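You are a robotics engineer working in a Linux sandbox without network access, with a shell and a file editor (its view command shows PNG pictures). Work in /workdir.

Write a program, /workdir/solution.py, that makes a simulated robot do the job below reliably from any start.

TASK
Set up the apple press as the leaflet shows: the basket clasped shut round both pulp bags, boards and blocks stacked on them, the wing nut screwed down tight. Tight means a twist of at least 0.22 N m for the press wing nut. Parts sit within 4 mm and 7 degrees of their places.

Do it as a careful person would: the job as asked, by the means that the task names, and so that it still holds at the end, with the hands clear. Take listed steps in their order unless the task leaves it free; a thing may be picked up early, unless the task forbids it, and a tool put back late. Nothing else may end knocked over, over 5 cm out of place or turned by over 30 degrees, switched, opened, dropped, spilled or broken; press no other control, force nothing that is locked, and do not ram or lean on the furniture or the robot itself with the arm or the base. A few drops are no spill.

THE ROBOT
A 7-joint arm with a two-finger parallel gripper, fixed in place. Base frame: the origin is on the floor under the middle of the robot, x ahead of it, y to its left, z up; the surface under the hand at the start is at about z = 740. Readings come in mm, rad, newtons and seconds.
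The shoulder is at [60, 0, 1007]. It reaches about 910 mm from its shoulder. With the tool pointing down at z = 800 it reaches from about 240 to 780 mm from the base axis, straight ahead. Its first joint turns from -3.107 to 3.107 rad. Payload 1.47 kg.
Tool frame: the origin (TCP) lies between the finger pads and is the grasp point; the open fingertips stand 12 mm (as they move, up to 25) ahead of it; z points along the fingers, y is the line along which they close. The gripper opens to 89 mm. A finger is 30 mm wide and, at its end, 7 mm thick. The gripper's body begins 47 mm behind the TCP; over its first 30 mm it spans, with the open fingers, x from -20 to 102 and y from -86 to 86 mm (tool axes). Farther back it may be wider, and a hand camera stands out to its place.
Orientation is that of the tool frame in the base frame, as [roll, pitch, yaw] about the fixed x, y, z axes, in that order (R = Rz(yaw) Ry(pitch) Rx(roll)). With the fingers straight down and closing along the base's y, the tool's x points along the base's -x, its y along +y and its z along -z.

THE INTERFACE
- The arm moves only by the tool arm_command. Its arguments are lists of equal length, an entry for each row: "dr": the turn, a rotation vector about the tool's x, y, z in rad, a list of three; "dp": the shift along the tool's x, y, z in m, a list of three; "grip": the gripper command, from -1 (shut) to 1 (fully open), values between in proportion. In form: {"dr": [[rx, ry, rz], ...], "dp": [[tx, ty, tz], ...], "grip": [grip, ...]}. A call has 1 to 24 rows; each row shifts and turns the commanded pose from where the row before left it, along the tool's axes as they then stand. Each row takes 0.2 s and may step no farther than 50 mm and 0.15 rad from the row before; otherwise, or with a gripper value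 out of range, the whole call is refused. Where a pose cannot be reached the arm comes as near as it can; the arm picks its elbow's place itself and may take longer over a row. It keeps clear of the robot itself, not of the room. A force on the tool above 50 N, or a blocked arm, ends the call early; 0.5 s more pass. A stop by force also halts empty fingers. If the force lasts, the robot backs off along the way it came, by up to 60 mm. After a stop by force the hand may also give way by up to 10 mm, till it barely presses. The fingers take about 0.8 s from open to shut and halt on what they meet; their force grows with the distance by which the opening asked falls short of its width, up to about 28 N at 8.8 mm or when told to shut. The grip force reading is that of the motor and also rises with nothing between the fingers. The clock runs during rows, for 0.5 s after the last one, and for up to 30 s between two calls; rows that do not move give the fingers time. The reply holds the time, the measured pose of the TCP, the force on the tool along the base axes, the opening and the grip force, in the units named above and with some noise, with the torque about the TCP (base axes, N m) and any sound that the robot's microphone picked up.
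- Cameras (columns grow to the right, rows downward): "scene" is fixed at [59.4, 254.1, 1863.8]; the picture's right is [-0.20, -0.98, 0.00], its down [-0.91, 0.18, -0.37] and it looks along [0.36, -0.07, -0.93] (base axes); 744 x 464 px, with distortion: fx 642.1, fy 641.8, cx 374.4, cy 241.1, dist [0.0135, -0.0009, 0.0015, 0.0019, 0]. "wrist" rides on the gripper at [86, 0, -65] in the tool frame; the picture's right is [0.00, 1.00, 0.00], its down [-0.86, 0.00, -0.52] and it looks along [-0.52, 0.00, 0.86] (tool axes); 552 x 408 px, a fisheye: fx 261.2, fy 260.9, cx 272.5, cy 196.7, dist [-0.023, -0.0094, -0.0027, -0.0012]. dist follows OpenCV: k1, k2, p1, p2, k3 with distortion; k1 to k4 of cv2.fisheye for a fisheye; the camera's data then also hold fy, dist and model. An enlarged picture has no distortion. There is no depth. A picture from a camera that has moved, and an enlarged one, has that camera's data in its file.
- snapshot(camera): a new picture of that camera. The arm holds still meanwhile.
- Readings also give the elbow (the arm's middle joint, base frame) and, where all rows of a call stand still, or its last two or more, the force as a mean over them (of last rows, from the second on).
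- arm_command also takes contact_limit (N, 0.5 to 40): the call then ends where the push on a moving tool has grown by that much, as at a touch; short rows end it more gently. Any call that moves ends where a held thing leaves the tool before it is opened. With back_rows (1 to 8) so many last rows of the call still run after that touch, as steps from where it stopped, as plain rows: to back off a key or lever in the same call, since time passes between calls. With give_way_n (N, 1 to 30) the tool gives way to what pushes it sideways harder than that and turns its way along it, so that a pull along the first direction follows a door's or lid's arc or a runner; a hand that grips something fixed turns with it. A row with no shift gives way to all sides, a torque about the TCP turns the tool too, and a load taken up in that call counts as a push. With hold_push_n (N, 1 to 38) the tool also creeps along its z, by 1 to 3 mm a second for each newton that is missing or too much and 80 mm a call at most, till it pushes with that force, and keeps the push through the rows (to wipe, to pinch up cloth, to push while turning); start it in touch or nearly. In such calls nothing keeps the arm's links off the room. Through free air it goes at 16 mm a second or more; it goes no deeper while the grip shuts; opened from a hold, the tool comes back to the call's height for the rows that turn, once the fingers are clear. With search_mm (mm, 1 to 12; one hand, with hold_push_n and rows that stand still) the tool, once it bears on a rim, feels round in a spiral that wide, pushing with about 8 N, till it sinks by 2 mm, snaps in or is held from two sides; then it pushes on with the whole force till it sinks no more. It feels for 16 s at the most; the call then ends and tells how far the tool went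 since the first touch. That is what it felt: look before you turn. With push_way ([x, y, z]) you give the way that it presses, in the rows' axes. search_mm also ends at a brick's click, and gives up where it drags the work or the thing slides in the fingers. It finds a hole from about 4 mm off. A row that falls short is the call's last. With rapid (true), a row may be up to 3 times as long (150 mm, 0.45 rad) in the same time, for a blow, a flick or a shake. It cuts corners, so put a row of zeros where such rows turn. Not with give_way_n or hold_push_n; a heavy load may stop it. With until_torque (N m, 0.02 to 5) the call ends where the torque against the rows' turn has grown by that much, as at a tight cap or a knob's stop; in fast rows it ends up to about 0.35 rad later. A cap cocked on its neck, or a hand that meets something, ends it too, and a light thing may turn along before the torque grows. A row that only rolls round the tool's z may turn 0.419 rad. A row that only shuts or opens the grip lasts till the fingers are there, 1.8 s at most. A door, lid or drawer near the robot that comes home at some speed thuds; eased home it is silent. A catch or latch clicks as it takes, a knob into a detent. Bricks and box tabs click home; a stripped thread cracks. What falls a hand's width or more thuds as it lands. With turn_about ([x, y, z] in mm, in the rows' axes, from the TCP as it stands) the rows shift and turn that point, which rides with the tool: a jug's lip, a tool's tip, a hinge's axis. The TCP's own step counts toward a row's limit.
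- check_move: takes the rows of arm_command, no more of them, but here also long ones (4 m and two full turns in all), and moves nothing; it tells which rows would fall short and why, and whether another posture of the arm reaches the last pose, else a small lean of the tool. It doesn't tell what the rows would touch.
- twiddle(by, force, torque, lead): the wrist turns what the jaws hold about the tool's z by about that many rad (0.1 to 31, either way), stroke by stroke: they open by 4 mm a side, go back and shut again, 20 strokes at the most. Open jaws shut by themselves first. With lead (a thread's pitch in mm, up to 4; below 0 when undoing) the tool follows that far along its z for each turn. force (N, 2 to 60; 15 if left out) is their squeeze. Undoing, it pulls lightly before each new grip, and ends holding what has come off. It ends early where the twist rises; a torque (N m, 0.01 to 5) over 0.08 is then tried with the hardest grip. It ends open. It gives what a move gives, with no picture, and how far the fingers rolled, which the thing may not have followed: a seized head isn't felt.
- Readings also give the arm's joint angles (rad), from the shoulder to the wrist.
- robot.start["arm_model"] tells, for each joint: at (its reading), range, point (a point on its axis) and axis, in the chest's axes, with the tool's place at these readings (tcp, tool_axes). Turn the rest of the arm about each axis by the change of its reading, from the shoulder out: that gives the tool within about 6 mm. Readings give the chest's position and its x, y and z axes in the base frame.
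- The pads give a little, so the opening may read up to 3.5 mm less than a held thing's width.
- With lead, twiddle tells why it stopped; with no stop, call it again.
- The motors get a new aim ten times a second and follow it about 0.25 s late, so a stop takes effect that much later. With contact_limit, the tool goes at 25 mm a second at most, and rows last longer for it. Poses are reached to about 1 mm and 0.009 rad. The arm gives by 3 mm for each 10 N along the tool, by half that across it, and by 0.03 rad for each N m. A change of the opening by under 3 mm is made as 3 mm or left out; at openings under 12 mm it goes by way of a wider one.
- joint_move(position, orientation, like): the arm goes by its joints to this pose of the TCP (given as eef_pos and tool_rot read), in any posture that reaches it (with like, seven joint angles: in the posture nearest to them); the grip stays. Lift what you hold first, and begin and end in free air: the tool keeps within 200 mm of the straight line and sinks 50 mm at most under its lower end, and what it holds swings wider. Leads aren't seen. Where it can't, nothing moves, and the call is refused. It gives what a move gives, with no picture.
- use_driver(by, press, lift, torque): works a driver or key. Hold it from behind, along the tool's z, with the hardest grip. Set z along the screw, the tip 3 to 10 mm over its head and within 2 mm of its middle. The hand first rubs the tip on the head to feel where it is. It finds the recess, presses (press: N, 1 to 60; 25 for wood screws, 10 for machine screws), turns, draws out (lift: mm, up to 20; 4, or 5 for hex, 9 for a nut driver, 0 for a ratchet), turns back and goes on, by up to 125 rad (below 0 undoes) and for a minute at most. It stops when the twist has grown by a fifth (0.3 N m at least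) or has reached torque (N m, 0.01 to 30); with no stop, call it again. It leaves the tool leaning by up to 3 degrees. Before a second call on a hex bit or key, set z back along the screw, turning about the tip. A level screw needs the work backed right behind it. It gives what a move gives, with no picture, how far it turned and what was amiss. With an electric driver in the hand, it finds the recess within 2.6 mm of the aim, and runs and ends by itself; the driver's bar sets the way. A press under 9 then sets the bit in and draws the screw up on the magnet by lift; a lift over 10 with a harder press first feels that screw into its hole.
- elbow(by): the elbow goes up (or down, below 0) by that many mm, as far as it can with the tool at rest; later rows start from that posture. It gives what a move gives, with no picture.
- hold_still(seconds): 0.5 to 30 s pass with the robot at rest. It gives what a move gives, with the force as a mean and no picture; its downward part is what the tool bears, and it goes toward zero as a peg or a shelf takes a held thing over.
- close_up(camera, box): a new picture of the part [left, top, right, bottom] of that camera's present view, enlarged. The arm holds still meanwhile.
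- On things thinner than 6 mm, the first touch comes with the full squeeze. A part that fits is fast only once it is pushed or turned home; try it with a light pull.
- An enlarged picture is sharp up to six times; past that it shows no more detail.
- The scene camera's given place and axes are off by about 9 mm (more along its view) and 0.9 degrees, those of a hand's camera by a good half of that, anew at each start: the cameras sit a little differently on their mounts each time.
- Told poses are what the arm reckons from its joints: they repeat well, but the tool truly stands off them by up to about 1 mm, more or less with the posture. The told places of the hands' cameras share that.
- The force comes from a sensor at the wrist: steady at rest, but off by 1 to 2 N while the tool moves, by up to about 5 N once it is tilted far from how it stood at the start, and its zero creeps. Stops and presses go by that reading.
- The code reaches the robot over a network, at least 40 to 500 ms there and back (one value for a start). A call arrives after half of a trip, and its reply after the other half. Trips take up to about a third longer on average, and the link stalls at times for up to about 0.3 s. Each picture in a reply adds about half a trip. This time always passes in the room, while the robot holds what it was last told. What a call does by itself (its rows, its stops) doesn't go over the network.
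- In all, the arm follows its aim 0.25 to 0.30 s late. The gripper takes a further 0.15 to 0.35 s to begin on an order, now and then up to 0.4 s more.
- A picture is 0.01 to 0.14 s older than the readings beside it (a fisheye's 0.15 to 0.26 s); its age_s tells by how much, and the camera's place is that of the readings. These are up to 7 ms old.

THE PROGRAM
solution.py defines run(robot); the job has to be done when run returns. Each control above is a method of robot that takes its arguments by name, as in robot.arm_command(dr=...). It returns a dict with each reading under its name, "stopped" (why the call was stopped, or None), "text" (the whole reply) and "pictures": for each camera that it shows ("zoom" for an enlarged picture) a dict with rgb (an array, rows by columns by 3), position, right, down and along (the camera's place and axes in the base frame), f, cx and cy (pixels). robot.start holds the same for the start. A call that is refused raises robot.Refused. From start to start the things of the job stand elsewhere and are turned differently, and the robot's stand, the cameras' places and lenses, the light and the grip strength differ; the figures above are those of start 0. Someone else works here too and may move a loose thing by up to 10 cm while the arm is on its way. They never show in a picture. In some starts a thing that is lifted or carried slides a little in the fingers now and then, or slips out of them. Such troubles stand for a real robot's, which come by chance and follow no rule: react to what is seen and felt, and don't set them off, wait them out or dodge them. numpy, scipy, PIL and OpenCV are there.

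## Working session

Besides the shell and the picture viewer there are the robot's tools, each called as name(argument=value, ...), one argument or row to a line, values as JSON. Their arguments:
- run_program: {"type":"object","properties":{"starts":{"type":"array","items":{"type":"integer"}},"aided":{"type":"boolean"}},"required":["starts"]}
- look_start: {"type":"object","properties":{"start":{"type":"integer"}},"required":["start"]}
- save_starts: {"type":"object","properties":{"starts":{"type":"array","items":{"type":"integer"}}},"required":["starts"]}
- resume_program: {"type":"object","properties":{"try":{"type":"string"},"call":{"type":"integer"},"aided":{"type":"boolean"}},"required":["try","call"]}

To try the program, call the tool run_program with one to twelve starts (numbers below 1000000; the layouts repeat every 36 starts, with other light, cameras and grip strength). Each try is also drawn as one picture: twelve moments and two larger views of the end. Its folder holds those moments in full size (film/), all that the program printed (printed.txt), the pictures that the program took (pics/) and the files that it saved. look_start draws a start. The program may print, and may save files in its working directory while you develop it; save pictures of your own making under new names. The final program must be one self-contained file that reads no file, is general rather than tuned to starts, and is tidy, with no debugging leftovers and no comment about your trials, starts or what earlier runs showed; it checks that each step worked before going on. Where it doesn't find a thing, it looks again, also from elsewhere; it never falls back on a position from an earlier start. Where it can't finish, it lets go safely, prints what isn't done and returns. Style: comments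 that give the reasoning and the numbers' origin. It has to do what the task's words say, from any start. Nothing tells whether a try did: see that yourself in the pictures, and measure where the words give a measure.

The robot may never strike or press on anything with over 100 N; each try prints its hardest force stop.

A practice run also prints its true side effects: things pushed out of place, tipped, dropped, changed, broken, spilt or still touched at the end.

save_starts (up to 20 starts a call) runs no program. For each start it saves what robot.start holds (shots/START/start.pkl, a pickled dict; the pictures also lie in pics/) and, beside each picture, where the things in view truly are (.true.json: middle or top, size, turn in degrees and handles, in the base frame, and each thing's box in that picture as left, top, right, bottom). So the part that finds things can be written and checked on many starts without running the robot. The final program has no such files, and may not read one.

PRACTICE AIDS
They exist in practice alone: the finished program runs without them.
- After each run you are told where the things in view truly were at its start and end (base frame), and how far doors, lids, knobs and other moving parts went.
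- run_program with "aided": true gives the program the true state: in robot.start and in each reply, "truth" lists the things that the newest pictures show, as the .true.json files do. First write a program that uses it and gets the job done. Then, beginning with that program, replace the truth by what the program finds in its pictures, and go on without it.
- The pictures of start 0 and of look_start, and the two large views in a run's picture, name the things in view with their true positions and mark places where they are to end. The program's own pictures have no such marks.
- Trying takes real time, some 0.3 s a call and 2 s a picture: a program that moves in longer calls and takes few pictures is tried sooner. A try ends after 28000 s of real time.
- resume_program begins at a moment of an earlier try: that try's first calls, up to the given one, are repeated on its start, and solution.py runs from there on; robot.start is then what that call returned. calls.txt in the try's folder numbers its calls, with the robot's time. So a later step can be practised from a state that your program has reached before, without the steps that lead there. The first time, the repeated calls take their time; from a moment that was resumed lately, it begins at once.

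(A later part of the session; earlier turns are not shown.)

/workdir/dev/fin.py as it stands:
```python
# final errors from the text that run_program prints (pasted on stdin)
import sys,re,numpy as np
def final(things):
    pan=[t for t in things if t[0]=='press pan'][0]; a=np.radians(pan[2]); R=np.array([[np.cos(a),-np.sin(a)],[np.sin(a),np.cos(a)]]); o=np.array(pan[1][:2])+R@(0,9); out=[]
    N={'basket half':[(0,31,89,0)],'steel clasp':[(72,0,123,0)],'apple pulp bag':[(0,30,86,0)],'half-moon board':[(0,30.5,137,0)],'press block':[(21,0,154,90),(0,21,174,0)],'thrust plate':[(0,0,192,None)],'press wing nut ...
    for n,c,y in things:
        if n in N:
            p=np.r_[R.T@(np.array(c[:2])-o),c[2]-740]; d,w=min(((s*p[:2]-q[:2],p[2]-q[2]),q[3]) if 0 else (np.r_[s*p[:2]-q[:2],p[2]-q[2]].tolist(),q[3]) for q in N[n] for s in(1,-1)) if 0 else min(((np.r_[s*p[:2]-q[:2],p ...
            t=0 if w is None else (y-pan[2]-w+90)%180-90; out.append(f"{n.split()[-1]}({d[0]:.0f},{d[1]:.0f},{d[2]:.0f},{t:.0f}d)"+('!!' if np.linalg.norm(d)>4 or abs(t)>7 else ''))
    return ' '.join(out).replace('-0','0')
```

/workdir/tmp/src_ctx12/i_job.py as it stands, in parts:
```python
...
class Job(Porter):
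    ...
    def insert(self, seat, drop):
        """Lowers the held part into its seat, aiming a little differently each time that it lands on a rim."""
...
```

run_program(
  starts=[24,25,26,27,28,29,30,31,32,33],
)

```text
start 24: the program ran to its end; ended at 2279 s after 853 calls; force stops 0; side effects: none; picture: runs/052_start24/film.png
truly, at the start (base frame, mm): press pan middle [539.0, 127.0, 847.0], turned -91.0 degrees; basket half middle [485.0, 394.0, 787.0], turned -81.0 degrees; steel clasp middle [572.0, -215.0, 769.0], turned -82.0 degrees; apple pulp bag middle [577.0, 555.0, 784.0], turned -129.0 degrees; half-moon board middle [358.0, 408.0, 747.0], turned -3.0 degrees; basket half middle [595.0, 335.0, 787.0], turned -85.0 degrees; steel clasp middle [580.0, -264.0, 769.0], turned -82.0 degrees; apple pulp bag middle [463.0, 578.0, 784.0], turned -108.0 degrees; half-moon board middle [348.0, 571.0, 747.0], turned -122.0 degrees; press block middle [344.0, 108.0, 750.0], turned 134.0 degrees; press block middle [332.0, -2.0, 750.0], turned -101.0 degrees; press block middle [577.0, -28.0, 750.0], turned 123.0 degrees; press block middle [359.0, -190.0, 750.0], turned -75.0 degrees; thrust plate middle [438.0, -55.0, 748.0], turned -82.0 degrees; press wing nut middle [445.0, -174.0, 752.0], turned 59.0 degrees
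truly, at the end (base frame, mm): press pan middle [539.0, 127.0, 847.0], turned -91.0 degrees; basket half middle [516.0, 127.0, 829.0], turned 89.0 degrees; steel clasp middle [547.0, 54.0, 863.0], turned -93.0 degrees; half-moon board middle [578.0, 126.0, 877.0], turned -91.0 degrees; basket half middle [580.0, 125.0, 829.0], turned -91.0 degrees; steel clasp middle [550.0, 198.0, 863.0], turned 87.0 degrees; apple pulp bag middle [580.0, 125.0, 826.0], turned -90.0 degrees; half-moon board middle [516.0, 127.0, 877.0], turned 90.0 degrees; press block middle [548.0, 105.0, 894.0], turned 0.0 degrees; press block middle [549.0, 148.0, 894.0], turned 179.0 degrees; press block middle [569.0, 126.0, 914.0], turned 89.0 degrees; press block middle [527.0, 128.0, 914.0], turned -92.0 degrees; thrust plate middle [548.0, 126.0, 932.0], turned -174.0 degrees; press wing nut middle [548.0, 127.0, 952.0], turned 85.0 degrees

start 25: the program ran to its end; ended at 1274 s after 504 calls; force stops 0; side effects: none; picture: runs/052_start25/film.png
truly, at the start (base frame, mm): press pan middle [553.0, -6.0, 847.0], turned -90.0 degrees; basket half middle [463.0, 263.0, 787.0], turned -94.0 degrees; steel clasp middle [622.0, -414.0, 769.0], turned -82.0 degrees; apple pulp bag middle [592.0, 457.0, 784.0], turned -79.0 degrees; half-moon board middle [352.0, 295.0, 747.0], turned -7.0 degrees; basket half middle [596.0, 267.0, 787.0], turned -73.0 degrees; steel clasp middle [629.0, -464.0, 769.0], turned -82.0 degrees; apple pulp bag middle [336.0, 399.0, 784.0], turned -43.0 degrees; half-moon board middle [364.0, 54.0, 747.0], turned 126.0 degrees; press block middle [348.0, -67.0, 750.0], turned -62.0 degrees; press block middle [613.0, -194.0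, 750.0], turned -92.0 degrees; press block middle [529.0, -298.0, 750.0], turned -102.0 degrees; press block middle [518.0, -187.0, 750.0], turned -107.0 degrees; thrust plate middle [352.0, -185.0, 748.0], turned 66.0 degrees; press wing nut middle [453.0, -465.0, 752.0], turned -134.0 degrees; leaflet middle [771.0, -260.0, 873.0], turned 90.0 degrees
truly, at the end (base frame, mm): press pan middle [553.0, -6.0, 847.0], turned -90.0 degrees; basket half middle [530.0, -5.0, 829.0], turned 90.0 degrees; steel clasp middle [562.0, -77.0, 863.0], turned 90.0 degrees; half-moon board middle [594.0, -5.0, 877.0], turned -90.0 degrees; basket half middle [594.0, -5.0, 829.0], turned -90.0 degrees; steel clasp middle [562.0, 67.0, 863.0], turned -89.0 degrees; apple pulp bag middle [593.0, -7.0, 826.0], turned -91.0 degrees; half-moon board middle [530.0, -5.0, 877.0], turned 90.0 degrees; press block middle [584.0, -7.0, 914.0], turned -90.0 degrees; press block middle [563.0, 16.0, 894.0], turned 1.0 degrees; press block middle [541.0, -7.0, 914.0], turned 90.0 degrees; press block middle [562.0, -27.0, 894.0], turned 0.0 degrees; thrust plate middle [562.0, -6.0, 932.0], turned -25.0 degrees; press wing nut middle [562.0, -6.0, 952.0], turned 93.0 degrees

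start 26: the program ran to its end; ended at 1613 s after 659 calls; force stops 0; side effects: none; picture: runs/052_start26/film.png
truly, at the start (base frame, mm): press pan middle [370.0, 470.0, 847.0], turned -52.0 degrees; basket half middle [140.0, 425.0, 787.0], turned -69.0 degrees; steel clasp middle [664.0, 279.0, 769.0], turned -57.0 degrees; apple pulp bag middle [110.0, 781.0, 784.0], turned 59.0 degrees; half-moon board middle [279.0, 281.0, 747.0], turned -150.0 degrees; basket half middle [219.0, 574.0, 787.0], turned 39.0 degrees; steel clasp middle [691.0, 236.0, 769.0], turned -57.0 degrees; apple pulp bag middle [-3.0, 687.0, 784.0], turned -11.0 degrees; half-moon board middle [41.0, 577.0, 747.0], turned 38.0 degrees; press block middle [502.0, 385.0, 750.0], turned 32.0 degrees; press block middle [499.0, 288.0, 750.0], turned 55.0 degrees; press block middle [744.0, 106.0, 750.0], turned 141.0 degrees; press block middle [545.0, 223.0, 750.0], turned -18.0 degrees; thrust plate middle [654.0, 53.0, 748.0], turned 29.0 degrees; press wing nut middle [428.0, 202.0, 752.0], turned -55.0 degrees
truly, at the end (base frame, mm): press pan middle [370.0, 470.0, 847.0], turned -52.0 degrees; basket half middle [351.0, 456.0, 829.0], turned 129.0 degrees; steel clasp middle [332.0, 532.0, 863.0], turned 129.0 degrees; apple pulp bag middle [402.0, 494.0, 826.0], turned -51.0 degrees; half-moon board middle [401.0, 496.0, 877.0], turned -52.0 degrees; basket half middle [402.0, 496.0, 829.0], turned -52.0 degrees; steel clasp middle [421.0, 420.0, 863.0], turned -52.0 degrees; apple pulp bag middle [355.0, 459.0, 826.0], turned 130.0 degrees; half-moon board middle [351.0, 458.0, 877.0], turned 128.0 degrees; press block middle [390.0, 457.0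, 894.0], turned 37.0 degrees; press block middle [365.0, 492.0, 894.0], turned 39.0 degrees; press block middle [361.0, 462.0, 914.0], turned -52.0 degrees; press block middle [394.0, 486.0, 914.0], turned 129.0 degrees; thrust plate middle [378.0, 475.0, 932.0], turned -24.0 degrees; press wing nut middle [377.0, 475.0, 952.0], turned -32.0 degrees

start 27: the program ran to its end; ended at 1558 s after 572 calls; force stops 0; side effects: none; picture: runs/052_start27/film.png
truly, at the start (base frame, mm): press pan middle [437.0, 469.0, 847.0], turned -44.0 degrees; basket half middle [212.0, 549.0, 787.0], turned -70.0 degrees; steel clasp middle [704.0, 195.0, 769.0], turned -75.0 degrees; apple pulp bag middle [227.0, 752.0, 784.0], turned -7.0 degrees; half-moon board middle [172.0, 411.0, 747.0], turned -14.0 degrees; basket half middle [340.0, 649.0, 787.0], turned -63.0 degrees; steel clasp middle [717.0, 146.0, 769.0], turned -75.0 degrees; apple pulp bag middle [125.0, 676.0, 784.0], turned -172.0 degrees; half-moon board middle [16.0, 597.0, 747.0], turned 108.0 degrees; press block middle [542.0, 152.0, 750.0], turned -45.0 degrees; press block middle [585.0, 266.0, 750.0], turned 151.0 degrees; press block middle [459.0, 183.0, 750.0], turned 50.0 degrees; press block middle [710.0, 301.0, 750.0], turned -137.0 degrees; thrust plate middle [350.0, 294.0, 748.0], turned 163.0 degrees; press wing nut middle [499.0, 330.0, 752.0], turned -146.0 degrees; clasp holder middle [710.0, 172.0, 752.0], turned -75.0 degrees
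truly, at the end (base frame, mm): press pan middle [498.0, 461.0, 847.0], turned -45.0 degrees; basket half middle [526.0, 491.0, 829.0], turned -45.0 degrees; steel clasp middle [452.0, 519.0, 863.0], turned -44.0 degrees; apple pulp bag middle [226.0, 602.0, 784.0], turned 4.0 degrees; half-moon board middle [172.0, 411.0, 747.0], turned -14.0 degrees; basket half middle [481.0, 445.0, 829.0], turned 135.0 degrees; steel clasp middle [554.0, 418.0, 863.0], turned -46.0 degrees; apple pulp bag middle [485.0, 446.0, 826.0], turned 134.0 degrees; half-moon board middle [16.0, 597.0, 747.0], turned 108.0 degrees; press block middle [542.0, 152.0, 750.0], turned -45.0 degrees; press block middle [585.0, 266.0, 750.0], turned 151.0 degrees; press block middle [459.0, 183.0, 750.0], turned 50.0 degrees; press block middle [710.0, 301.0, 750.0], turned -137.0 degrees; thrust plate middle [350.0, 294.0, 748.0], turned 163.0 degrees; press wing nut middle [499.0, 330.0, 752.0], turned -146.0 degrees
Stopped, since too much went wrong in one step.
Not done: 1 x bag not in place
Not done: 2 x board not in place
Not done: 2 x block not in place
Not done: 2 x block not in place
Not done: 1 x plate not in place
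Not done: 1 x nut not in place

start 28: the program ran to its end; ended at 1445 s after 594 calls; force stops 0; side effects: none; picture: runs/052_start28/film.png
truly, at the start (base frame, mm): press pan middle [458.0, 2.0, 847.0], turned -108.0 degrees; basket half middle [471.0, 268.0, 787.0], turned -98.0 degrees; steel clasp middle [516.0, -339.0, 769.0], turned -57.0 degrees; apple pulp bag middle [594.0, 372.0, 784.0], turned -81.0 degrees; half-moon board middle [365.0, 210.0, 747.0], turned -67.0 degrees; basket half middle [577.0, 215.0, 787.0], turned -90.0 degrees; steel clasp middle [543.0, -380.0, 769.0], turned -57.0 degrees; apple pulp bag middle [500.0, 463.0, 784.0], turned 56.0 degrees; half-moon board middle [384.0, 401.0, 747.0], turned 84.0 degrees; press block middle [626.0, 30.0, 750.0], turned -96.0 degrees; press block middle [424.0, -369.0, 750.0], turned 11.0 degrees; press block middle [588.0, -231.0, 750.0], turned -100.0 degrees; press block middle [371.0, -197.0, 750.0], turned 100.0 degrees; thrust plate middle [499.0, -242.0, 748.0], turned 74.0 degrees; press wing nut middle [406.0, -476.0, 752.0], turned 39.0 degrees
truly, at the end (base frame, mm): press pan middle [458.0, 2.0, 847.0], turned -108.0 degrees; basket half middle [498.0, -11.0, 829.0], turned -108.0 degrees; steel clasp middle [490.0, 68.0, 863.0], turned 73.0 degrees; apple pulp bag middle [440.0, 9.0, 826.0], turned 70.0 degrees; half-moon board middle [438.0, 8.0, 877.0], turned 71.0 degrees; basket half middle [437.0, 10.0, 829.0], turned 71.0 degrees; steel clasp middle [445.0, -68.0, 863.0], turned -109.0 degrees; half-moon board middle [497.0, -12.0, 877.0], turned -109.0 degrees; press block middle [474.0, 18.0, 894.0], turned -18.0 degrees; press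 block middle [488.0, -8.0, 914.0], turned -108.0 degrees; press block middle [448.0, 6.0, 914.0], turned -108.0 degrees; press block middle [461.0, -21.0, 894.0], turned 163.0 degrees; thrust plate middle [467.0, -1.0, 932.0], turned 145.0 degrees; press wing nut middle [467.0, -1.0, 952.0], turned 76.0 degrees

start 29: the program ran to its end; ended at 1346 s after 534 calls; force stops 0; side effects: none; picture: runs/052_start29/film.png
truly, at the start (base frame, mm): press pan middle [590.0, 164.0, 847.0], turned -85.0 degrees; basket half middle [522.0, 386.0, 787.0], turned -95.0 degrees; steel clasp middle [589.0, -233.0, 769.0], turned -101.0 degrees; apple pulp bag middle [408.0, 485.0, 784.0], turned 56.0 degrees; half-moon board middle [410.0, 349.0, 747.0], turned -66.0 degrees; basket half middle [632.0, 369.0, 787.0], turned 80.0 degrees; steel clasp middle [580.0, -282.0, 769.0], turned -101.0 degrees; apple pulp bag middle [588.0, 539.0, 784.0], turned -138.0 degrees; half-moon board middle [412.0, 644.0, 747.0], turned 23.0 degrees; press block middle [394.0, 199.0, 750.0], turned -59.0 degrees; press block middle [562.0, -11.0, 750.0], turned -15.0 degrees; press block middle [413.0, 88.0, 750.0], turned 51.0 degrees; press block middle [601.0, -105.0, 750.0], turned 5.0 degrees; thrust plate middle [425.0, -40.0, 748.0], turned 97.0 degrees; press wing nut middle [468.0, -291.0, 752.0], turned 88.0 degrees
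truly, at the end (base frame, mm): press pan middle [590.0, 164.0, 847.0], turned -85.0 degrees; basket half middle [568.0, 162.0, 829.0], turned 95.0 degrees; steel clasp middle [593.0, 236.0, 863.0], turned 96.0 degrees; apple pulp bag middle [629.0, 169.0, 826.0], turned -85.0 degrees; half-moon board middle [568.0, 163.0, 877.0], turned 95.0 degrees; basket half middle [632.0, 168.0, 829.0], turned -85.0 degrees; steel clasp middle [607.0, 94.0, 863.0], turned 97.0 degrees; apple pulp bag middle [571.0, 162.0, 826.0], turned 95.0 degrees; half-moon board middle [632.0, 168.0, 877.0], turned -86.0 degrees; press block middle [621.0, 165.0, 914.0], turned 94.0 degrees; press block middle [602.0, 144.0, 894.0], turned 4.0 degrees; press block middle [599.0, 185.0, 894.0], turned 5.0 degrees; press block middle [579.0, 164.0, 914.0], turned 94.0 degrees; thrust plate middle [600.0, 164.0, 932.0], turned 9.0 degrees; press wing nut middle [599.0, 164.0, 952.0], turned -89.0 degrees

start 30: the program ran to its end; ended at 1271 s after 540 calls; force stops 0; side effects: none; picture: runs/052_start30/film.png
truly, at the start (base frame, mm): press pan middle [551.0, 0.0, 847.0], turned -90.0 degrees; basket half middle [478.0, 201.0, 787.0], turned -86.0 degrees; steel clasp middle [519.0, -363.0, 769.0], turned -84.0 degrees; apple pulp bag middle [597.0, 423.0, 784.0], turned -106.0 degrees; half-moon board middle [370.0, -61.0, 747.0], turned 91.0 degrees; basket half middle [567.0, 188.0, 787.0], turned -91.0 degrees; steel clasp middle [525.0, -413.0, 769.0], turned -84.0 degrees; apple pulp bag middle [430.0, 507.0, 784.0], turned -3.0 degrees; half-moon board middle [413.0, 413.0, 747.0], turned -20.0 degrees; press block middle [596.0, -162.0, 750.0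], turned -3.0 degrees; press block middle [370.0, -183.0, 750.0], turned -149.0 degrees; press block middle [351.0, -326.0, 750.0], turned 154.0 degrees; press block middle [590.0, -252.0, 750.0], turned -39.0 degrees; thrust plate middle [339.0, 71.0, 748.0], turned 143.0 degrees; press wing nut middle [479.0, -192.0, 752.0], turned 51.0 degrees; leaflet middle [792.0, 257.0, 873.0], turned -93.0 degrees
truly, at the end (base frame, mm): press pan middle [551.0, 0.0, 847.0], turned -90.0 degrees; basket half middle [593.0, 0.0, 829.0], turned -90.0 degrees; steel clasp middle [560.0, 72.0, 863.0], turned -92.0 degrees; apple pulp bag middle [532.0, -2.0, 826.0], turned 89.0 degrees; half-moon board middle [528.0, 1.0, 877.0], turned 90.0 degrees; basket half middle [527.0, 1.0, 829.0], turned 90.0 degrees; steel clasp middle [560.0, -71.0, 863.0], turned 87.0 degrees; apple pulp bag middle [591.0, 0.0, 826.0], turned -91.0 degrees; half-moon board middle [592.0, 1.0, 877.0], turned -90.0 degrees; press block middle [560.0, 21.0, 894.0], turned 0.0 degrees; press block middle [539.0, 0.0, 914.0], turned -90.0 degrees; press block middle [581.0, -1.0, 914.0], turned -91.0 degrees; press block middle [560.0, -21.0, 894.0], turned -1.0 degrees; thrust plate middle [560.0, 1.0, 932.0], turned -127.0 degrees; press wing nut middle [560.0, 0.0, 952.0], turned 96.0 degrees
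Not done: a bag sits 4.0 mm and 1 degrees off its place

start 31: the program ran to its end; ended at 1541 s after 569 calls; force stops 0; side effects: none; picture: runs/052_start31/film.png
truly, at the start (base frame, mm): press pan middle [542.0, -10.0, 847.0], turned -91.0 degrees; basket half middle [327.0, 284.0, 787.0], turned 58.0 degrees; steel clasp middle [546.0, -408.0, 769.0], turned -93.0 degrees; apple pulp bag middle [555.0, 511.0, 784.0], turned -1.0 degrees; half-moon board middle [582.0, 351.0, 747.0], turned -147.0 degrees; basket half middle [587.0, 204.0, 787.0], turned -87.0 degrees; steel clasp middle [544.0, -458.0, 769.0], turned -93.0 degrees; apple pulp bag middle [458.0, 336.0, 784.0], turned 62.0 degrees; half-moon board middle [352.0, 448.0, 747.0], turned 98.0 degrees; press block middle [456.0, -161.0, 750.0], turned 9.0 degrees; press block middle [363.0, -459.0, 750.0], turned -98.0 degrees; press block middle [443.0, -266.0, 750.0], turned -31.0 degrees; press block middle [375.0, -56.0, 750.0], turned 0.0 degrees; thrust plate middle [375.0, 60.0, 748.0], turned 78.0 degrees; press wing nut middle [625.0, -464.0, 752.0], turned -86.0 degrees; clasp holder middle [545.0, -432.0, 752.0], turned -93.0 degrees
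truly, at the end (base frame, mm): press pan middle [542.0, -10.0, 847.0], turned -91.0 degrees; basket half middle [519.0, -10.0, 829.0], turned 89.0 degrees; steel clasp middle [550.0, -82.0, 863.0], turned 90.0 degrees; apple pulp bag middle [520.0, -9.0, 826.0], turned 88.0 degrees; half-moon board middle [520.0, -10.0, 877.0], turned 89.0 degrees; basket half middle [583.0, -10.0, 829.0], turned -91.0 degrees; steel clasp middle [552.0, 62.0, 863.0], turned -90.0 degrees; apple pulp bag middle [581.0, -8.0, 826.0], turned -90.0 degrees; half-moon board middle [582.0, -9.0, 877.0], turned -90.0 degrees; press block middle [551.0, -32.0, 894.0], turned -1.0 degrees; press block middle [530.0, -7.0, 914.0], turned -91.0 degrees; press block middle [573.0, -11.0, 914.0], turned -92.0 degrees; press block middle [552.0, 11.0, 894.0], turned -1.0 degrees; thrust plate middle [552.0, -10.0, 932.0], turned -17.0 degrees; press wing nut middle [551.0, -10.0, 952.0], turned 31.0 degrees

start 32: the program ran to its end; ended at 1448 s after 552 calls; force stops 0; side effects: none; picture: runs/052_start32/film.png
truly, at the start (base frame, mm): press pan middle [541.0, 57.0, 847.0], turned 172.0 degrees; basket half middle [471.0, 299.0, 787.0], turned -89.0 degrees; steel clasp middle [613.0, -139.0, 769.0], turned -78.0 degrees; apple pulp bag middle [605.0, 550.0, 784.0], turned -75.0 degrees; half-moon board middle [364.0, 349.0, 747.0], turned -150.0 degrees; basket half middle [600.0, 336.0, 787.0], turned -95.0 degrees; steel clasp middle [623.0, -188.0, 769.0], turned -78.0 degrees; apple pulp bag middle [440.0, 476.0, 784.0], turned -64.0 degrees; half-moon board middle [324.0, 523.0, 747.0], turned 123.0 degrees; press block middle [324.0, -244.0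, 750.0], turned -1.0 degrees; press block middle [333.0, 88.0, 750.0], turned -55.0 degrees; press block middle [472.0, -305.0, 750.0], turned 93.0 degrees; press block middle [325.0, -141.0, 750.0], turned 170.0 degrees; thrust plate middle [327.0, -49.0, 748.0], turned 34.0 degrees; press wing nut middle [498.0, -146.0, 752.0], turned -9.0 degrees; clasp holder middle [618.0, -162.0, 752.0], turned -78.0 degrees
truly, at the end (base frame, mm): press pan middle [540.0, 57.0, 847.0], turned 172.0 degrees; basket half middle [543.0, 81.0, 829.0], turned -7.0 degrees; steel clasp middle [468.0, 58.0, 863.0], turned 173.0 degrees; apple pulp bag middle [534.0, 17.0, 826.0], turned 170.0 degrees; half-moon board middle [536.0, 18.0, 877.0], turned 173.0 degrees; basket half middle [535.0, 16.0, 829.0], turned 173.0 degrees; steel clasp middle [610.0, 40.0, 863.0], turned -5.0 degrees; apple pulp bag middle [543.0, 81.0, 826.0], turned -7.0 degrees; half-moon board middle [544.0, 81.0, 877.0], turned -7.0 degrees; press block middle [536.0, 28.0, 914.0], turned -9.0 degrees; press block middle [561.0, 46.0, 894.0], turned 81.0 degrees; press block middle [544.0, 69.0, 914.0], turned 171.0 degrees; press block middle [519.0, 52.0, 894.0], turned 81.0 degrees; thrust plate middle [539.0, 49.0, 932.0], turned 27.0 degrees; press wing nut middle [539.0, 48.0, 952.0], turned 80.0 degrees

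start 33: the program ran to its end; ended at 1525 s after 650 calls; force stops 0; side effects: none; picture: runs/052_start33/film.png
truly, at the start (base frame, mm): press pan middle [479.0, 361.0, 847.0], turned 44.0 degrees; basket half middle [217.0, 520.0, 787.0], turned -34.0 degrees; steel clasp middle [691.0, 197.0, 769.0], turned -66.0 degrees; apple pulp bag middle [213.0, 745.0, 784.0], turned -41.0 degrees; half-moon board middle [174.0, 373.0, 747.0], turned 22.0 degrees; basket half middle [337.0, 609.0, 787.0], turned -55.0 degrees; steel clasp middle [712.0, 151.0, 769.0], turned -66.0 degrees; apple pulp bag middle [132.0, 708.0, 784.0], turned 114.0 degrees; half-moon board middle [-81.0, 597.0, 747.0], turned 178.0 degrees; press block middle [498.0, 135.0, 750.0], turned 58.0 degrees; press block middle [259.0, 321.0, 750.0], turned -158.0 degrees; press block middle [784.0, 55.0, 750.0], turned -148.0 degrees; press block middle [592.0, 114.0, 750.0], turned 135.0 degrees; thrust plate middle [575.0, -5.0, 748.0], turned -100.0 degrees; press wing nut middle [327.0, 233.0, 752.0], turned -99.0 degrees; clasp holder middle [701.0, 175.0, 752.0], turned -66.0 degrees
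truly, at the end (base frame, mm): press pan middle [479.0, 361.0, 847.0], turned 44.0 degrees; basket half middle [449.0, 391.0, 829.0], turned 44.0 degrees; steel clasp middle [420.0, 318.0, 863.0], turned -133.0 degrees; apple pulp bag middle [492.0, 344.0, 826.0], turned -137.0 degrees; half-moon board middle [450.0, 390.0, 877.0], turned 43.0 degrees; basket half middle [495.0, 345.0, 829.0], turned -136.0 degrees; steel clasp middle [523.0, 417.0, 863.0], turned -132.0 degrees; apple pulp bag middle [451.0, 388.0, 826.0], turned 42.0 degrees; half-moon board middle [494.0, 345.0, 877.0], turned -137.0 degrees; press block middle [456.0, 354.0, 894.0], turned 133.0 degrees; press block middle [487.0, 382.0, 894.0], turned -47.0 degrees; press block middle [486.0, 351.0, 914.0], turned -139.0 degrees; press block middle [459.0, 384.0, 914.0], turned 42.0 degrees; thrust plate middle [473.0, 368.0, 932.0], turned -59.0 degrees; press wing nut middle [472.0, 368.0, 952.0], turned -64.0 degrees
```

```bash
cd /workdir && ls runs/052_start27 runs/052_start27/film && ls runs/052_start27/pics | wc -l && head -5 runs/052_start27/calls.txt && cat > dev/fin2.py <<'E'
import sys,re; sys.path.insert(0,'/workdir/dev')
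from fin import final
for line in sys.stdin:
    if ':' not in line: continue
    tag,rest=line.split(':',1)
    things=[(m[0].strip(),[float(x) for x in m[1].split(',')],float(m[2])) for m in re.findall(r'([a-z\- ]+) middle \[([^\]]*)\], turned (-?[\d.]+)',rest)]
    print(tag,final(things))
E
python dev/fin2.py <<'E'
24: press pan middle [539.0, 127.0, 847.0], turned -91.0 degrees; basket half middle [516.0, 127.0, 829.0], turned 89.0 degrees; steel clasp middle [547.0, 54.0, 863.0], turned -93.0 degrees; half-moon board middle [578.0, 126.0, 877.0], turned -91.0 degrees; basket half middle [580.0, 125.0, 829.0], turned -91.0 degrees; steel clasp middle [550.0, 198.0, 863.0], turned 87.0 degrees; apple pulp bag middle [580.0, 125.0, 826.0], turned -90.0 degrees; half-moon board middle [516.0, 127.0, 877.0], turned 90.0 degrees; press block middle [548.0, 105.0, 894.0], turned 0.0 degrees; press block middle [549.0, 148.0, 894.0], turned 179.0 degrees; press block middle [569.0, 126.0, 914.0], turned 89.0 degrees; press block middle [527.0, 128.0, 914.0], turned -92.0 degrees; thrust plate middle [548.0, 126.0, 932.0], turned -174.0 degrees; press wing nut middle [548.0, 127.0, 952.0], turned 85.0 degrees
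25: press pan middle [553.0, -6.0, 847.0], turned -90.0 degrees; basket half middle [530.0, -5.0, 829.0], turned 90.0 degrees; steel clasp middle [562.0, -77.0, 863.0], turned 90.0 degrees; half-moon board middle [594.0, -5.0, 877.0], turned -90.0 degrees; basket half middle [594.0, -5.0, 829.0], turned -90.0 degrees; steel clasp middle [562.0, 67.0, 863.0], turned -89.0 degrees; apple pulp bag middle [593.0, -7.0, 826.0], turned -91.0 degrees; half-moon board middle [530.0, -5.0, 877.0], turned 90.0 degrees; press block middle [584.0, -7.0, 914.0], turned -90.0 degrees; press block middle [563.0, 16.0, 894.0], turned 1.0 degrees; press block middle [541.0, -7.0, 914.0], turned 90.0 degrees; press block middle [562.0, -27.0, 894.0], turned 0.0 degrees; thrust plate middle [562.0, -6.0, 932.0], turned -25.0 degrees; press wing nut middle [562.0, -6.0, 952.0], turned 93.0 degrees
26: press pan middle [370.0, 470.0, 847.0], turned -52.0 degrees; basket half middle [351.0, 456.0, 829.0], turned 129.0 degrees; steel clasp middle [332.0, 532.0, 863.0], turned 129.0 degrees; apple pulp bag middle [402.0, 494.0, 826.0], turned -51.0 degrees; half-moon board middle [401.0, 496.0, 877.0], turned -52.0 degrees; basket half middle [402.0, 496.0, 829.0], turned -52.0 degrees; steel clasp middle [421.0, 420.0, 863.0], turned -52.0 degrees; apple pulp bag middle [355.0, 459.0, 826.0], turned 130.0 degrees; half-moon board middle [351.0, 458.0, 877.0], turned 128.0 degrees; press block middle [390.0, 457.0, 894.0], turned 37.0 degrees; press block middle [365.0, 492.0, 894.0], turned 39.0 degrees; press block middle [361.0, 462.0, 914.0], turned -52.0 degrees; press block middle [394.0, 486.0, 914.0], turned 129.0 degrees; thrust plate middle [378.0, 475.0, 932.0], turned -24.0 degrees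; press wing nut middle [377.0, 475.0, 952.0], turned -32.0 degrees
28: press pan middle [458.0, 2.0, 847.0], turned -108.0 degrees; basket half middle [498.0, -11.0, 829.0], turned -108.0 degrees; steel clasp middle [490.0, 68.0, 863.0], turned 73.0 degrees; apple pulp bag middle [440.0, 9.0, 826.0], turned 70.0 degrees; half-moon board middle [438.0, 8.0, 877.0], turned 71.0 degrees; basket half middle [437.0, 10.0, 829.0], turned 71.0 degrees; steel clasp middle [445.0, -68.0, 863.0], turned -109.0 degrees; half-moon board middle [497.0, -12.0, 877.0], turned -109.0 degrees; press block middle [474.0, 18.0, 894.0], turned -18.0 degrees; press block middle [488.0, -8.0, 914.0], turned -108.0 degrees; press block middle [448.0, 6.0, 914.0], turned -108.0 degrees; press block middle [461.0, -21.0, 894.0], turned 163.0 degrees; thrust plate middle [467.0, -1.0, 932.0], turned 145.0 degrees; press wing nut middle [467.0, -1.0, 952.0], turned 76.0 degrees
29: press pan middle [590.0, 164.0, 847.0], turned -85.0 degrees; basket half middle [568.0, 162.0, 829.0], turned 95.0 degrees; steel clasp middle [593.0, 236.0, 863.0], turned 96.0 degrees; apple pulp bag middle [629.0, 169.0, 826.0], turned -85.0 degrees; half-moon board middle [568.0, 163.0, 877.0], turned 95.0 degrees; basket half middle [632.0, 168.0, 829.0], turned -85.0 degrees; steel clasp middle [607.0, 94.0, 863.0], turned 97.0 degrees; apple pulp bag middle [571.0, 162.0, 826.0], turned 95.0 degrees; half-moon board middle [632.0, 168.0, 877.0], turned -86.0 degrees; press block middle [621.0, 165.0, 914.0], turned 94.0 degrees; press block middle [602.0, 144.0, 894.0], turned 4.0 degrees; press block middle [599.0, 185.0, 894.0], turned 5.0 degrees; press block middle [579.0, 164.0, 914.0], turned 94.0 degrees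; thrust plate middle [600.0, 164.0, 932.0], turned 9.0 degrees; press wing nut middle [599.0, 164.0, 952.0], turned -89.0 degrees
30: press pan middle [551.0, 0.0, 847.0], turned -90.0 degrees; basket half middle [593.0, 0.0, 829.0], turned -90.0 degrees; steel clasp middle [560.0, 72.0, 863.0], turned -92.0 degrees; apple pulp bag middle [532.0, -2.0, 826.0], turned 89.0 degrees; half-moon board middle [528.0, 1.0, 877.0], turned 90.0 degrees; basket half middle [527.0, 1.0, 829.0], turned 90.0 degrees; steel clasp middle [560.0, -71.0, 863.0], turned 87.0 degrees; apple pulp bag middle [591.0, 0.0, 826.0], turned -91.0 degrees; half-moon board middle [592.0, 1.0, 877.0], turned -90.0 degrees; press block middle [560.0, 21.0, 894.0], turned 0.0 degrees; press block middle [539.0, 0.0, 914.0], turned -90.0 degrees; press block middle [581.0, -1.0, 914.0], turned -91.0 degrees; press block middle [560.0, -21.0, 894.0], turned -1.0 degrees; thrust plate middle [560.0, 1.0, 932.0], turned -127.0 degrees; press wing nut middle [560.0, 0.0, 952.0], turned 96.0 degrees
31: press pan middle [542.0, -10.0, 847.0], turned -91.0 degrees; basket half middle [519.0, -10.0, 829.0], turned 89.0 degrees; steel clasp middle [550.0, -82.0, 863.0], turned 90.0 degrees; apple pulp bag middle [520.0, -9.0, 826.0], turned 88.0 degrees; half-moon board middle [520.0, -10.0, 877.0], turned 89.0 degrees; basket half middle [583.0, -10.0, 829.0], turned -91.0 degrees; steel clasp middle [552.0, 62.0, 863.0], turned -90.0 degrees; apple pulp bag middle [581.0, -8.0, 826.0], turned -90.0 degrees; half-moon board middle [582.0, -9.0, 877.0], turned -90.0 degrees; press block middle [551.0, -32.0, 894.0], turned -1.0 degrees; press block middle [530.0, -7.0, 914.0], turned -91.0 degrees; press block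 middle [573.0, -11.0, 914.0], turned -92.0 degrees; press block middle [552.0, 11.0, 894.0], turned -1.0 degrees; thrust plate middle [552.0, -10.0, 932.0], turned -17.0 degrees; press wing nut middle [551.0, -10.0, 952.0], turned 31.0 degrees
32: press pan middle [540.0, 57.0, 847.0], turned 172.0 degrees; basket half middle [543.0, 81.0, 829.0], turned -7.0 degrees; steel clasp middle [468.0, 58.0, 863.0], turned 173.0 degrees; apple pulp bag middle [534.0, 17.0, 826.0], turned 170.0 degrees; half-moon board middle [536.0, 18.0, 877.0], turned 173.0 degrees; basket half middle [535.0, 16.0, 829.0], turned 173.0 degrees; steel clasp middle [610.0, 40.0, 863.0], turned -5.0 degrees; apple pulp bag middle [543.0, 81.0, 826.0], turned -7.0 degrees; half-moon board middle [544.0, 81.0, 877.0], turned -7.0 degrees; press block middle [536.0, 28.0, 914.0], turned -9.0 degrees; press block middle [561.0, 46.0, 894.0], turned 81.0 degrees; press block middle [544.0, 69.0, 914.0], turned 171.0 degrees; press block middle [519.0, 52.0, 894.0], turned 81.0 degrees; thrust plate middle [539.0, 49.0, 932.0], turned 27.0 degrees; press wing nut middle [539.0, 48.0, 952.0], turned 80.0 degrees
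33: press pan middle [479.0, 361.0, 847.0], turned 44.0 degrees; basket half middle [449.0, 391.0, 829.0], turned 44.0 degrees; steel clasp middle [420.0, 318.0, 863.0], turned -133.0 degrees; apple pulp bag middle [492.0, 344.0, 826.0], turned -137.0 degrees; half-moon board middle [450.0, 390.0, 877.0], turned 43.0 degrees; basket half middle [495.0, 345.0, 829.0], turned -136.0 degrees; steel clasp middle [523.0, 417.0, 863.0], turned -132.0 degrees; apple pulp bag middle [451.0, 388.0, 826.0], turned 42.0 degrees; half-moon board middle [494.0, 345.0, 877.0], turned -137.0 degrees; press block middle [456.0, 354.0, 894.0], turned 133.0 degrees; press block middle [487.0, 382.0, 894.0], turned -47.0 degrees; press block middle [486.0, 351.0, 914.0], turned -139.0 degrees; press block middle [459.0, 384.0, 914.0], turned 42.0 degrees; thrust plate middle [473.0, 368.0, 932.0], turned -59.0 degrees; press wing nut middle [472.0, 368.0, 952.0], turned -64.0 degrees
E
```

```text
runs/052_start27:
calls.txt
film
film.png
pics
printed.txt
solution.py

runs/052_start27/film:
00_0s.png
01_39s.png
02_93s.png
03_160s.png
04_234s.png
05_329s.png
06_542s.png
07_762s.png
08_957s.png
09_1127s.png
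10_1394s.png
11_1558s.png
416
1 2.4 s arm_command
2 2.7 s close_up
3 4.8 s arm_command
4 5.1 s close_up
5 7.3 s arm_command
24 half(0,1,0,0d) clasp(1,0,0,-2d) board(0,0,0,0d) half(1,1,0,0d) clasp(-1,-1,0,-2d) bag(1,2,0,1d) board(0,1,0,1d) block(1,0,0,1d) block(0,-1,0,0d) block(0,0,0,0d) block(1,0,0,-1d) plate(1,0,0,0d) nut(0,0,0,0d)
25 half(1,1,0,0d) clasp(-1,0,0,0d) board(-1,2,0,0d) half(-1,1,0,0d) clasp(1,0,0,1d) bag(1,1,0,-1d) board(1,2,0,0d) block(1,1,0,0d) block(1,-1,0,1d) block(-1,0,0,0d) block(0,0,0,0d) plate(0,0,0,0d) nut(0,0,0,0d)
26 half(1,2,0,1d) clasp(0,1,0,1d) bag(1,1,0,1d) board(-1,1,0,0d) half(-1,1,0,0d) clasp(-1,0,0,0d) bag(1,-2,0,2d) board(2,1,0,0d) block(2,-1,0,-1d) block(-1,-1,0,1d) block(-1,0,0,0d) block(2,-1,0,1d) plate(1,0,0,0d) nut(0,0,0,0d)
28 half(0,2,0,0d) clasp(1,-1,0,1d) bag(1,-2,0,-2d) board(0,-1,0,-1d) half(1,0,0,-1d) clasp(-1,0,0,-1d) board(1,2,0,-1d) block(-1,-1,0,0d) block(0,2,0,0d) block(1,-1,0,0d) block(0,1,0,1d) plate(0,0,0,0d) nut(0,0,0,0d)
29 half(0,0,0,0d) clasp(-1,0,0,1d) bag(-2,0,0,0d) board(1,1,0,0d) half(0,2,0,0d) clasp(-1,2,0,2d) bag(0,-2,0,0d) board(0,3,0,-1d) block(2,1,0,-1d) block(0,1,0,-1d) block(-1,-2,0,0d) block(1,-1,0,-1d) plate(1,1,0,0d) nut(1,0,0,0d)
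30 half(0,2,0,0d) clasp(0,0,0,-2d) bag(-2,-2,0,-1d) board(1,2,0,0d) half(1,2,0,0d) clasp(-1,0,0,-3d) bag(0,1,0,-1d) board(-1,2,0,0d) block(0,0,0,0d) block(0,0,0,0d) block(1,0,0,-1d) block(0,0,0,-1d) plate(-1,0,0,0d) nut(0,0,0,0d)
31 half(0,1,0,0d) clasp(0,0,0,1d) bag(1,1,0,-1d) board(0,0,0,0d) half(-1,1,0,0d) clasp(0,0,0,1d) bag(-3,0,0,1d) board(-2,0,0,1d) block(1,0,0,0d) block(3,0,0,0d) block(0,1,0,-1d) block(0,-1,0,0d) plate(0,1,0,0d) nut(0,0,0,0d)
32 half(0,2,0,1d) clasp(-1,0,0,1d) bag(0,1,0,-2d) board(-1,0,0,1d) half(-1,1,0,1d) clasp(0,2,0,3d) bag(0,3,0,1d) board(1,3,0,1d) block(0,-1,0,-1d) block(1,1,0,-1d) block(2,0,0,-1d) block(-1,-1,0,-1d) plate(0,-1,0,0d) nut(0,0,0,0d)
33 half(-1,2,0,0d) clasp(0,-1,0,3d) bag(2,0,0,-1d) board(-1,2,0,-1d) half(0,1,0,0d) clasp(-1,1,0,4d) bag(-1,0,0,-2d) board(0,0,0,-1d) block(0,-2,0,-1d) block(-1,1,0,-1d) block(2,0,0,-3d) block(2,0,0,-2d) plate(1,0,0,0d) nut(0,1,0,0d)
```

View /workdir/runs/052_start27/film.png

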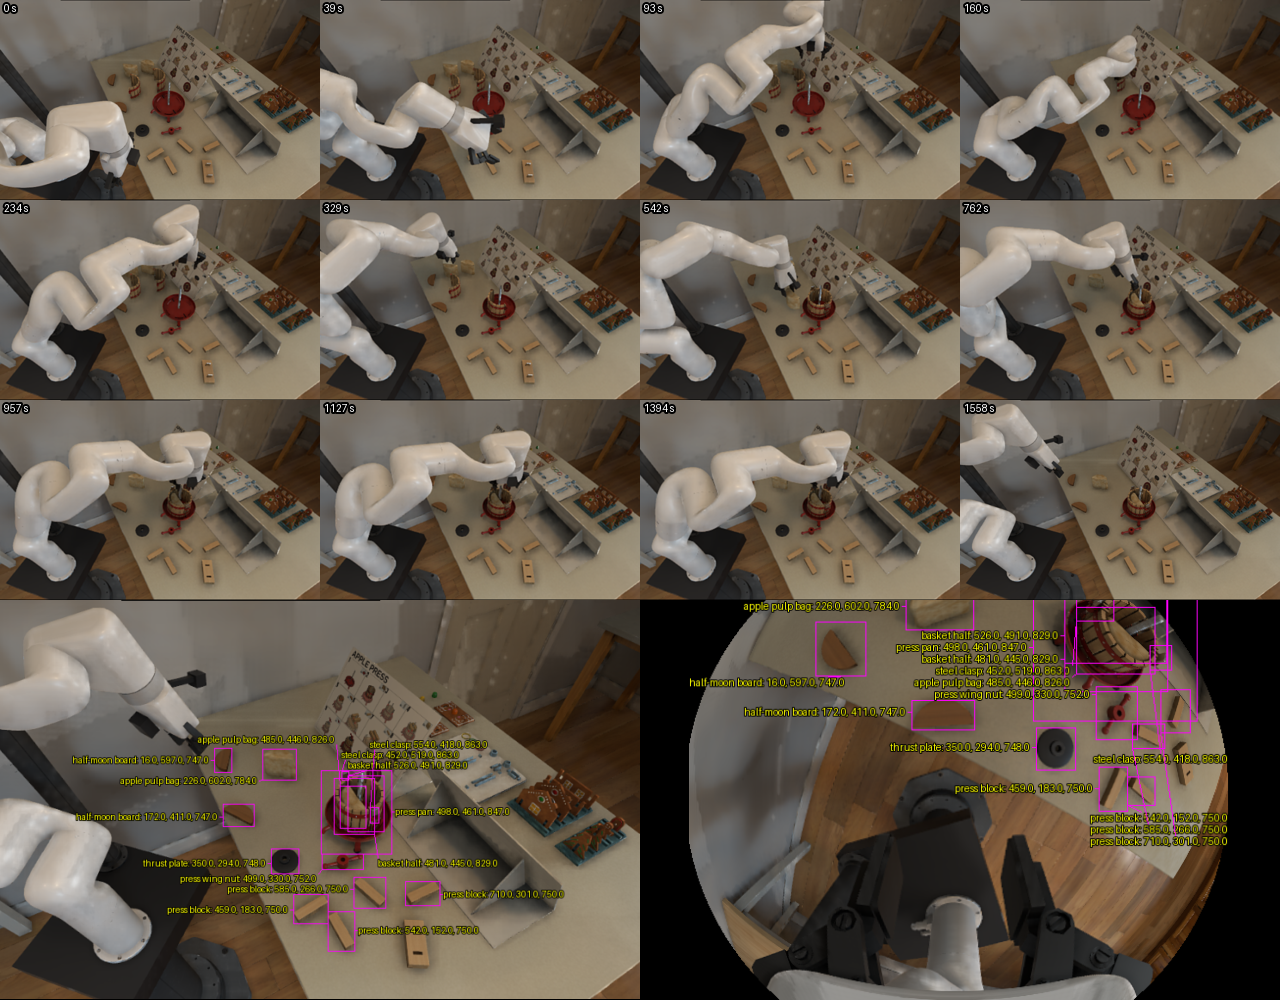

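```bash
cd /workdir
awk '{printf "%s:%s:%s ", $1,$2,substr($4,1,3)} NR%12==0{print ""}' runs/052_start27/calls.txt | sed -n 18,48p; ls runs/052_start27/pics | tail -60 | grep png | tr '\n' ' '
```

```text
205:572.3:arm 206:572.5:clo 207:577.2:arm 208:580.2:arm 209:584.4:arm 210:586.2:arm 211:588.0:arm 212:589.6:arm 213:591.2:arm 214:592.4:arm 215:594.2:arm 216:594.5:clo 
217:597.6:arm 218:597.8:clo 219:607.4:arm 220:614.6:arm 221:616.8:arm 222:617.0:sna 223:621.3:arm 224:621.5:clo 225:623.1:arm 226:625.1:arm 227:631.7:arm 228:634.1:arm 
229:634.3:sna 230:638.8:arm 231:639.0:sna 232:643.5:arm 233:643.8:sna 234:652.1:arm 235:657.7:arm 236:658.9:arm 237:659.2:clo 238:660.2:clo 239:662.7:arm 240:662.9:clo 
241:665.1:clo 242:667.5:arm 243:667.7:clo 244:668.6:clo 245:671.2:arm 246:671.5:clo 247:677.3:arm 248:684.4:arm 249:686.0:arm 250:686.3:sna 251:690.9:arm 252:691.1:clo 
253:692.8:arm 254:695.4:arm 255:697.6:arm 256:697.8:clo 257:700.5:arm 258:704.8:arm 259:709.1:arm 260:710.9:arm 261:712.7:arm 262:714.9:arm 263:719.0:arm 264:719.2:sna 
265:723.5:arm 266:723.7:sna 267:728.2:arm 268:728.4:sna 269:741.7:arm 270:747.4:arm 271:749.4:arm 272:749.6:clo 273:750.7:clo 274:753.1:arm 275:753.4:clo 276:755.4:clo 
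277:757.9:arm 278:758.0:clo 279:759.0:clo 280:761.4:arm 281:761.6:clo 282:779.3:arm 283:785.9:arm 284:787.1:arm 285:787.3:sna 286:791.2:arm 287:791.6:clo 288:793.8:arm 
289:795.8:arm 290:801.9:arm 291:804.7:arm 292:804.9:sna 293:809.2:arm 294:809.4:sna 295:813.9:arm 296:814.1:sna 297:822.2:arm 298:827.8:arm 299:829.8:arm 300:830.0:clo 
301:831.0:clo 302:833.5:arm 303:833.7:clo 304:835.6:clo 305:838.1:arm 306:838.3:clo 307:839.2:clo 308:841.6:arm 309:841.9:clo 310:858.1:arm 311:864.8:arm 312:866.1:arm 
313:866.4:sna 314:870.1:arm 315:870.3:clo 316:871.9:arm 317:874.5:arm 318:876.3:arm 319:876.5:clo 320:879.1:arm 321:888.7:arm 322:893.0:arm 323:894.9:arm 324:896.7:arm 
325:898.5:arm 326:900.5:arm 327:907.2:arm 328:910.8:arm 329:911.1:sna 330:915.4:arm 331:915.6:sna 332:920.1:arm 333:920.3:sna 334:922.5:clo 335:926.5:arm 336:926.8:clo 
337:928.5:clo 338:930.9:arm 339:931.1:clo 340:933.1:clo 341:935.5:arm 342:935.7:clo 343:936.9:clo 344:939.3:arm 345:939.5:clo 346:957.3:arm 347:964.0:arm 348:965.5:arm 
349:965.8:sna 350:969.7:arm 351:970.0:clo 352:971.6:arm 353:974.3:arm 354:976.8:arm 355:977.0:clo 356:979.8:arm 357:989.9:arm 358:994.2:arm 359:996.0:arm 360:997.8:arm 
361:999.6:arm 362:1001.7:arm 363:1008.9:arm 364:1012.5:arm 365:1012.7:sna 366:1017.0:arm 367:1017.3:sna 368:1021.7:arm 369:1021.9:sna 370:1024.3:clo 371:1028.4:arm 372:1028.7:clo 
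373:1030.5:clo 374:1032.9:arm 375:1033.2:clo 376:1035.0:clo 377:1037.5:arm 378:1037.7:clo 379:1038.9:clo 380:1041.4:arm 381:1041.6:clo 382:1061.2:arm 383:1067.9:arm 384:1068.1:sna 
385:1071.8:arm 386:1072.0:clo 387:1073.7:arm 388:1076.3:arm 389:1078.7:arm 390:1078.9:clo 391:1081.8:arm 392:1091.6:arm 393:1096.0:arm 394:1097.8:arm 395:1099.6:arm 396:1101.4:arm 
397:1103.4:arm 398:1109.8:arm 399:1111.0:arm 400:1111.2:sna 401:1115.6:arm 402:1115.8:sna 403:1120.3:arm 404:1120.5:sna 405:1122.7:clo 406:1126.8:arm 407:1127.0:clo 408:1128.7:clo 
409:1131.2:arm 410:1131.4:clo 411:1133.1:clo 412:1135.6:arm 413:1135.8:clo 414:1137.0:clo 415:1139.4:arm 416:1139.6:clo 417:1153.1:arm 418:1159.6:arm 419:1159.8:sna 420:1163.5:arm 
421:1163.8:clo 422:1165.4:arm 423:1168.0:arm 424:1169.8:arm 425:1170.2:clo 426:1173.0:arm 427:1183.3:arm 428:1187.7:arm 429:1189.5:arm 430:1191.3:arm 431:1193.1:arm 432:1195.1:arm 
433:1201.9:arm 434:1202.9:arm 435:1203.3:sna 436:1207.8:arm 437:1208.0:sna 438:1212.5:arm 439:1212.8:sna 440:1214.8:clo 441:1218.8:arm 442:1219.0:clo 443:1220.8:clo 444:1223.2:arm 
445:1223.5:clo 446:1225.3:clo 447:1227.7:arm 448:1228.0:clo 449:1229.2:clo 450:1231.7:arm 451:1231.9:clo 452:1243.4:arm 453:1249.7:arm 454:1249.9:sna 455:1253.5:arm 456:1253.7:clo 
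457:1255.4:arm 458:1258.0:arm 459:1260.0:arm 460:1260.2:clo 461:1262.9:arm 462:1264.7:arm 463:1267.1:arm 464:1270.2:arm 465:1270.4:sna 466:1274.6:arm 467:1274.9:sna 468:1279.3:arm 
469:1279.6:sna 470:1292.3:arm 471:1297.9:arm 472:1299.9:arm 473:1300.2:clo 474:1301.2:clo 475:1303.6:arm 476:1303.8:clo 477:1305.6:clo 478:1308.0:arm 479:1308.2:clo 480:1309.0:clo 
481:1311.5:arm 482:1311.8:clo 483:1322.5:arm 484:1329.0:arm 485:1330.4:arm 486:1330.6:sna 487:1334.5:arm 488:1334.8:clo 489:1336.3:arm 490:1338.9:arm 491:1341.3:arm 492:1341.5:clo 
493:1344.0:arm 494:1353.0:arm 495:1357.3:arm 496:1359.1:arm 497:1360.9:arm 498:1362.7:arm 499:1364.7:arm 500:1371.7:arm 501:1375.7:arm 502:1375.9:sna 503:1380.4:arm 504:1380.6:sna 
505:1384.9:arm 506:1385.2:sna 507:1387.3:clo 508:1391.4:arm 509:1391.6:clo 510:1393.6:clo 511:1396.0:arm 512:1396.2:clo 513:1398.1:clo 514:1400.6:arm 515:1400.8:clo 516:1402.1:clo 
517:1404.5:arm 518:1404.8:clo 519:1416.4:arm 520:1423.4:arm 521:1425.0:arm 522:1425.2:sna 523:1428.7:arm 524:1429.0:clo 525:1430.7:arm 526:1433.3:arm 527:1435.3:arm 528:1435.5:clo 
529:1438.3:arm 530:1448.4:arm 531:1453.0:arm 532:1454.7:arm 533:1456.5:arm 534:1458.3:arm 535:1460.5:arm 536:1467.6:arm 537:1471.6:arm 538:1471.9:sna 539:1476.1:arm 540:1476.3:sna 
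541:1480.8:arm 542:1481.0:sna 543:1483.2:clo 544:1487.4:arm 545:1487.6:clo 546:1489.7:clo 547:1492.1:arm 548:1492.3:clo 549:1494.3:clo 550:1496.8:arm 551:1497.0:clo 552:1498.3:clo 
553:1500.7:arm 554:1500.9:clo 555:1511.2:arm 556:1518.0:arm 557:1519.0:arm 558:1519.2:sna 559:1522.9:arm 560:1523.1:clo 561:1524.8:arm 562:1527.4:arm 563:1529.8:arm 564:1530.0:clo 
565:1532.5:arm 566:1541.4:arm 567:1546.0:arm 568:1547.8:arm 569:1549.5:arm 570:1556.1:arm 571:1557.7:arm 572:1557.9:sna 548_zoom.png 558_wrist.png 560_wrist.png 562_wrist.png 563_zoom.png 565_zoom.png 566_zoom.png 569_zoom.png 570_zoom.png 572_zoom.png 573_zoom.png 575_zoom.png 579_wrist.png 581_zoom.png 585_zoom.png 596_wrist.png 598_wrist.png 600_wrist.png 601_zoom.png 603_zoom.png 604_zoom.png 606_zoom.png 607_zoom.png 609_zoom.png 610_zoom.png 612_zoom.png 616_wrist.png 618_zoom.png 622_zoom.png 631_wrist.png 
```

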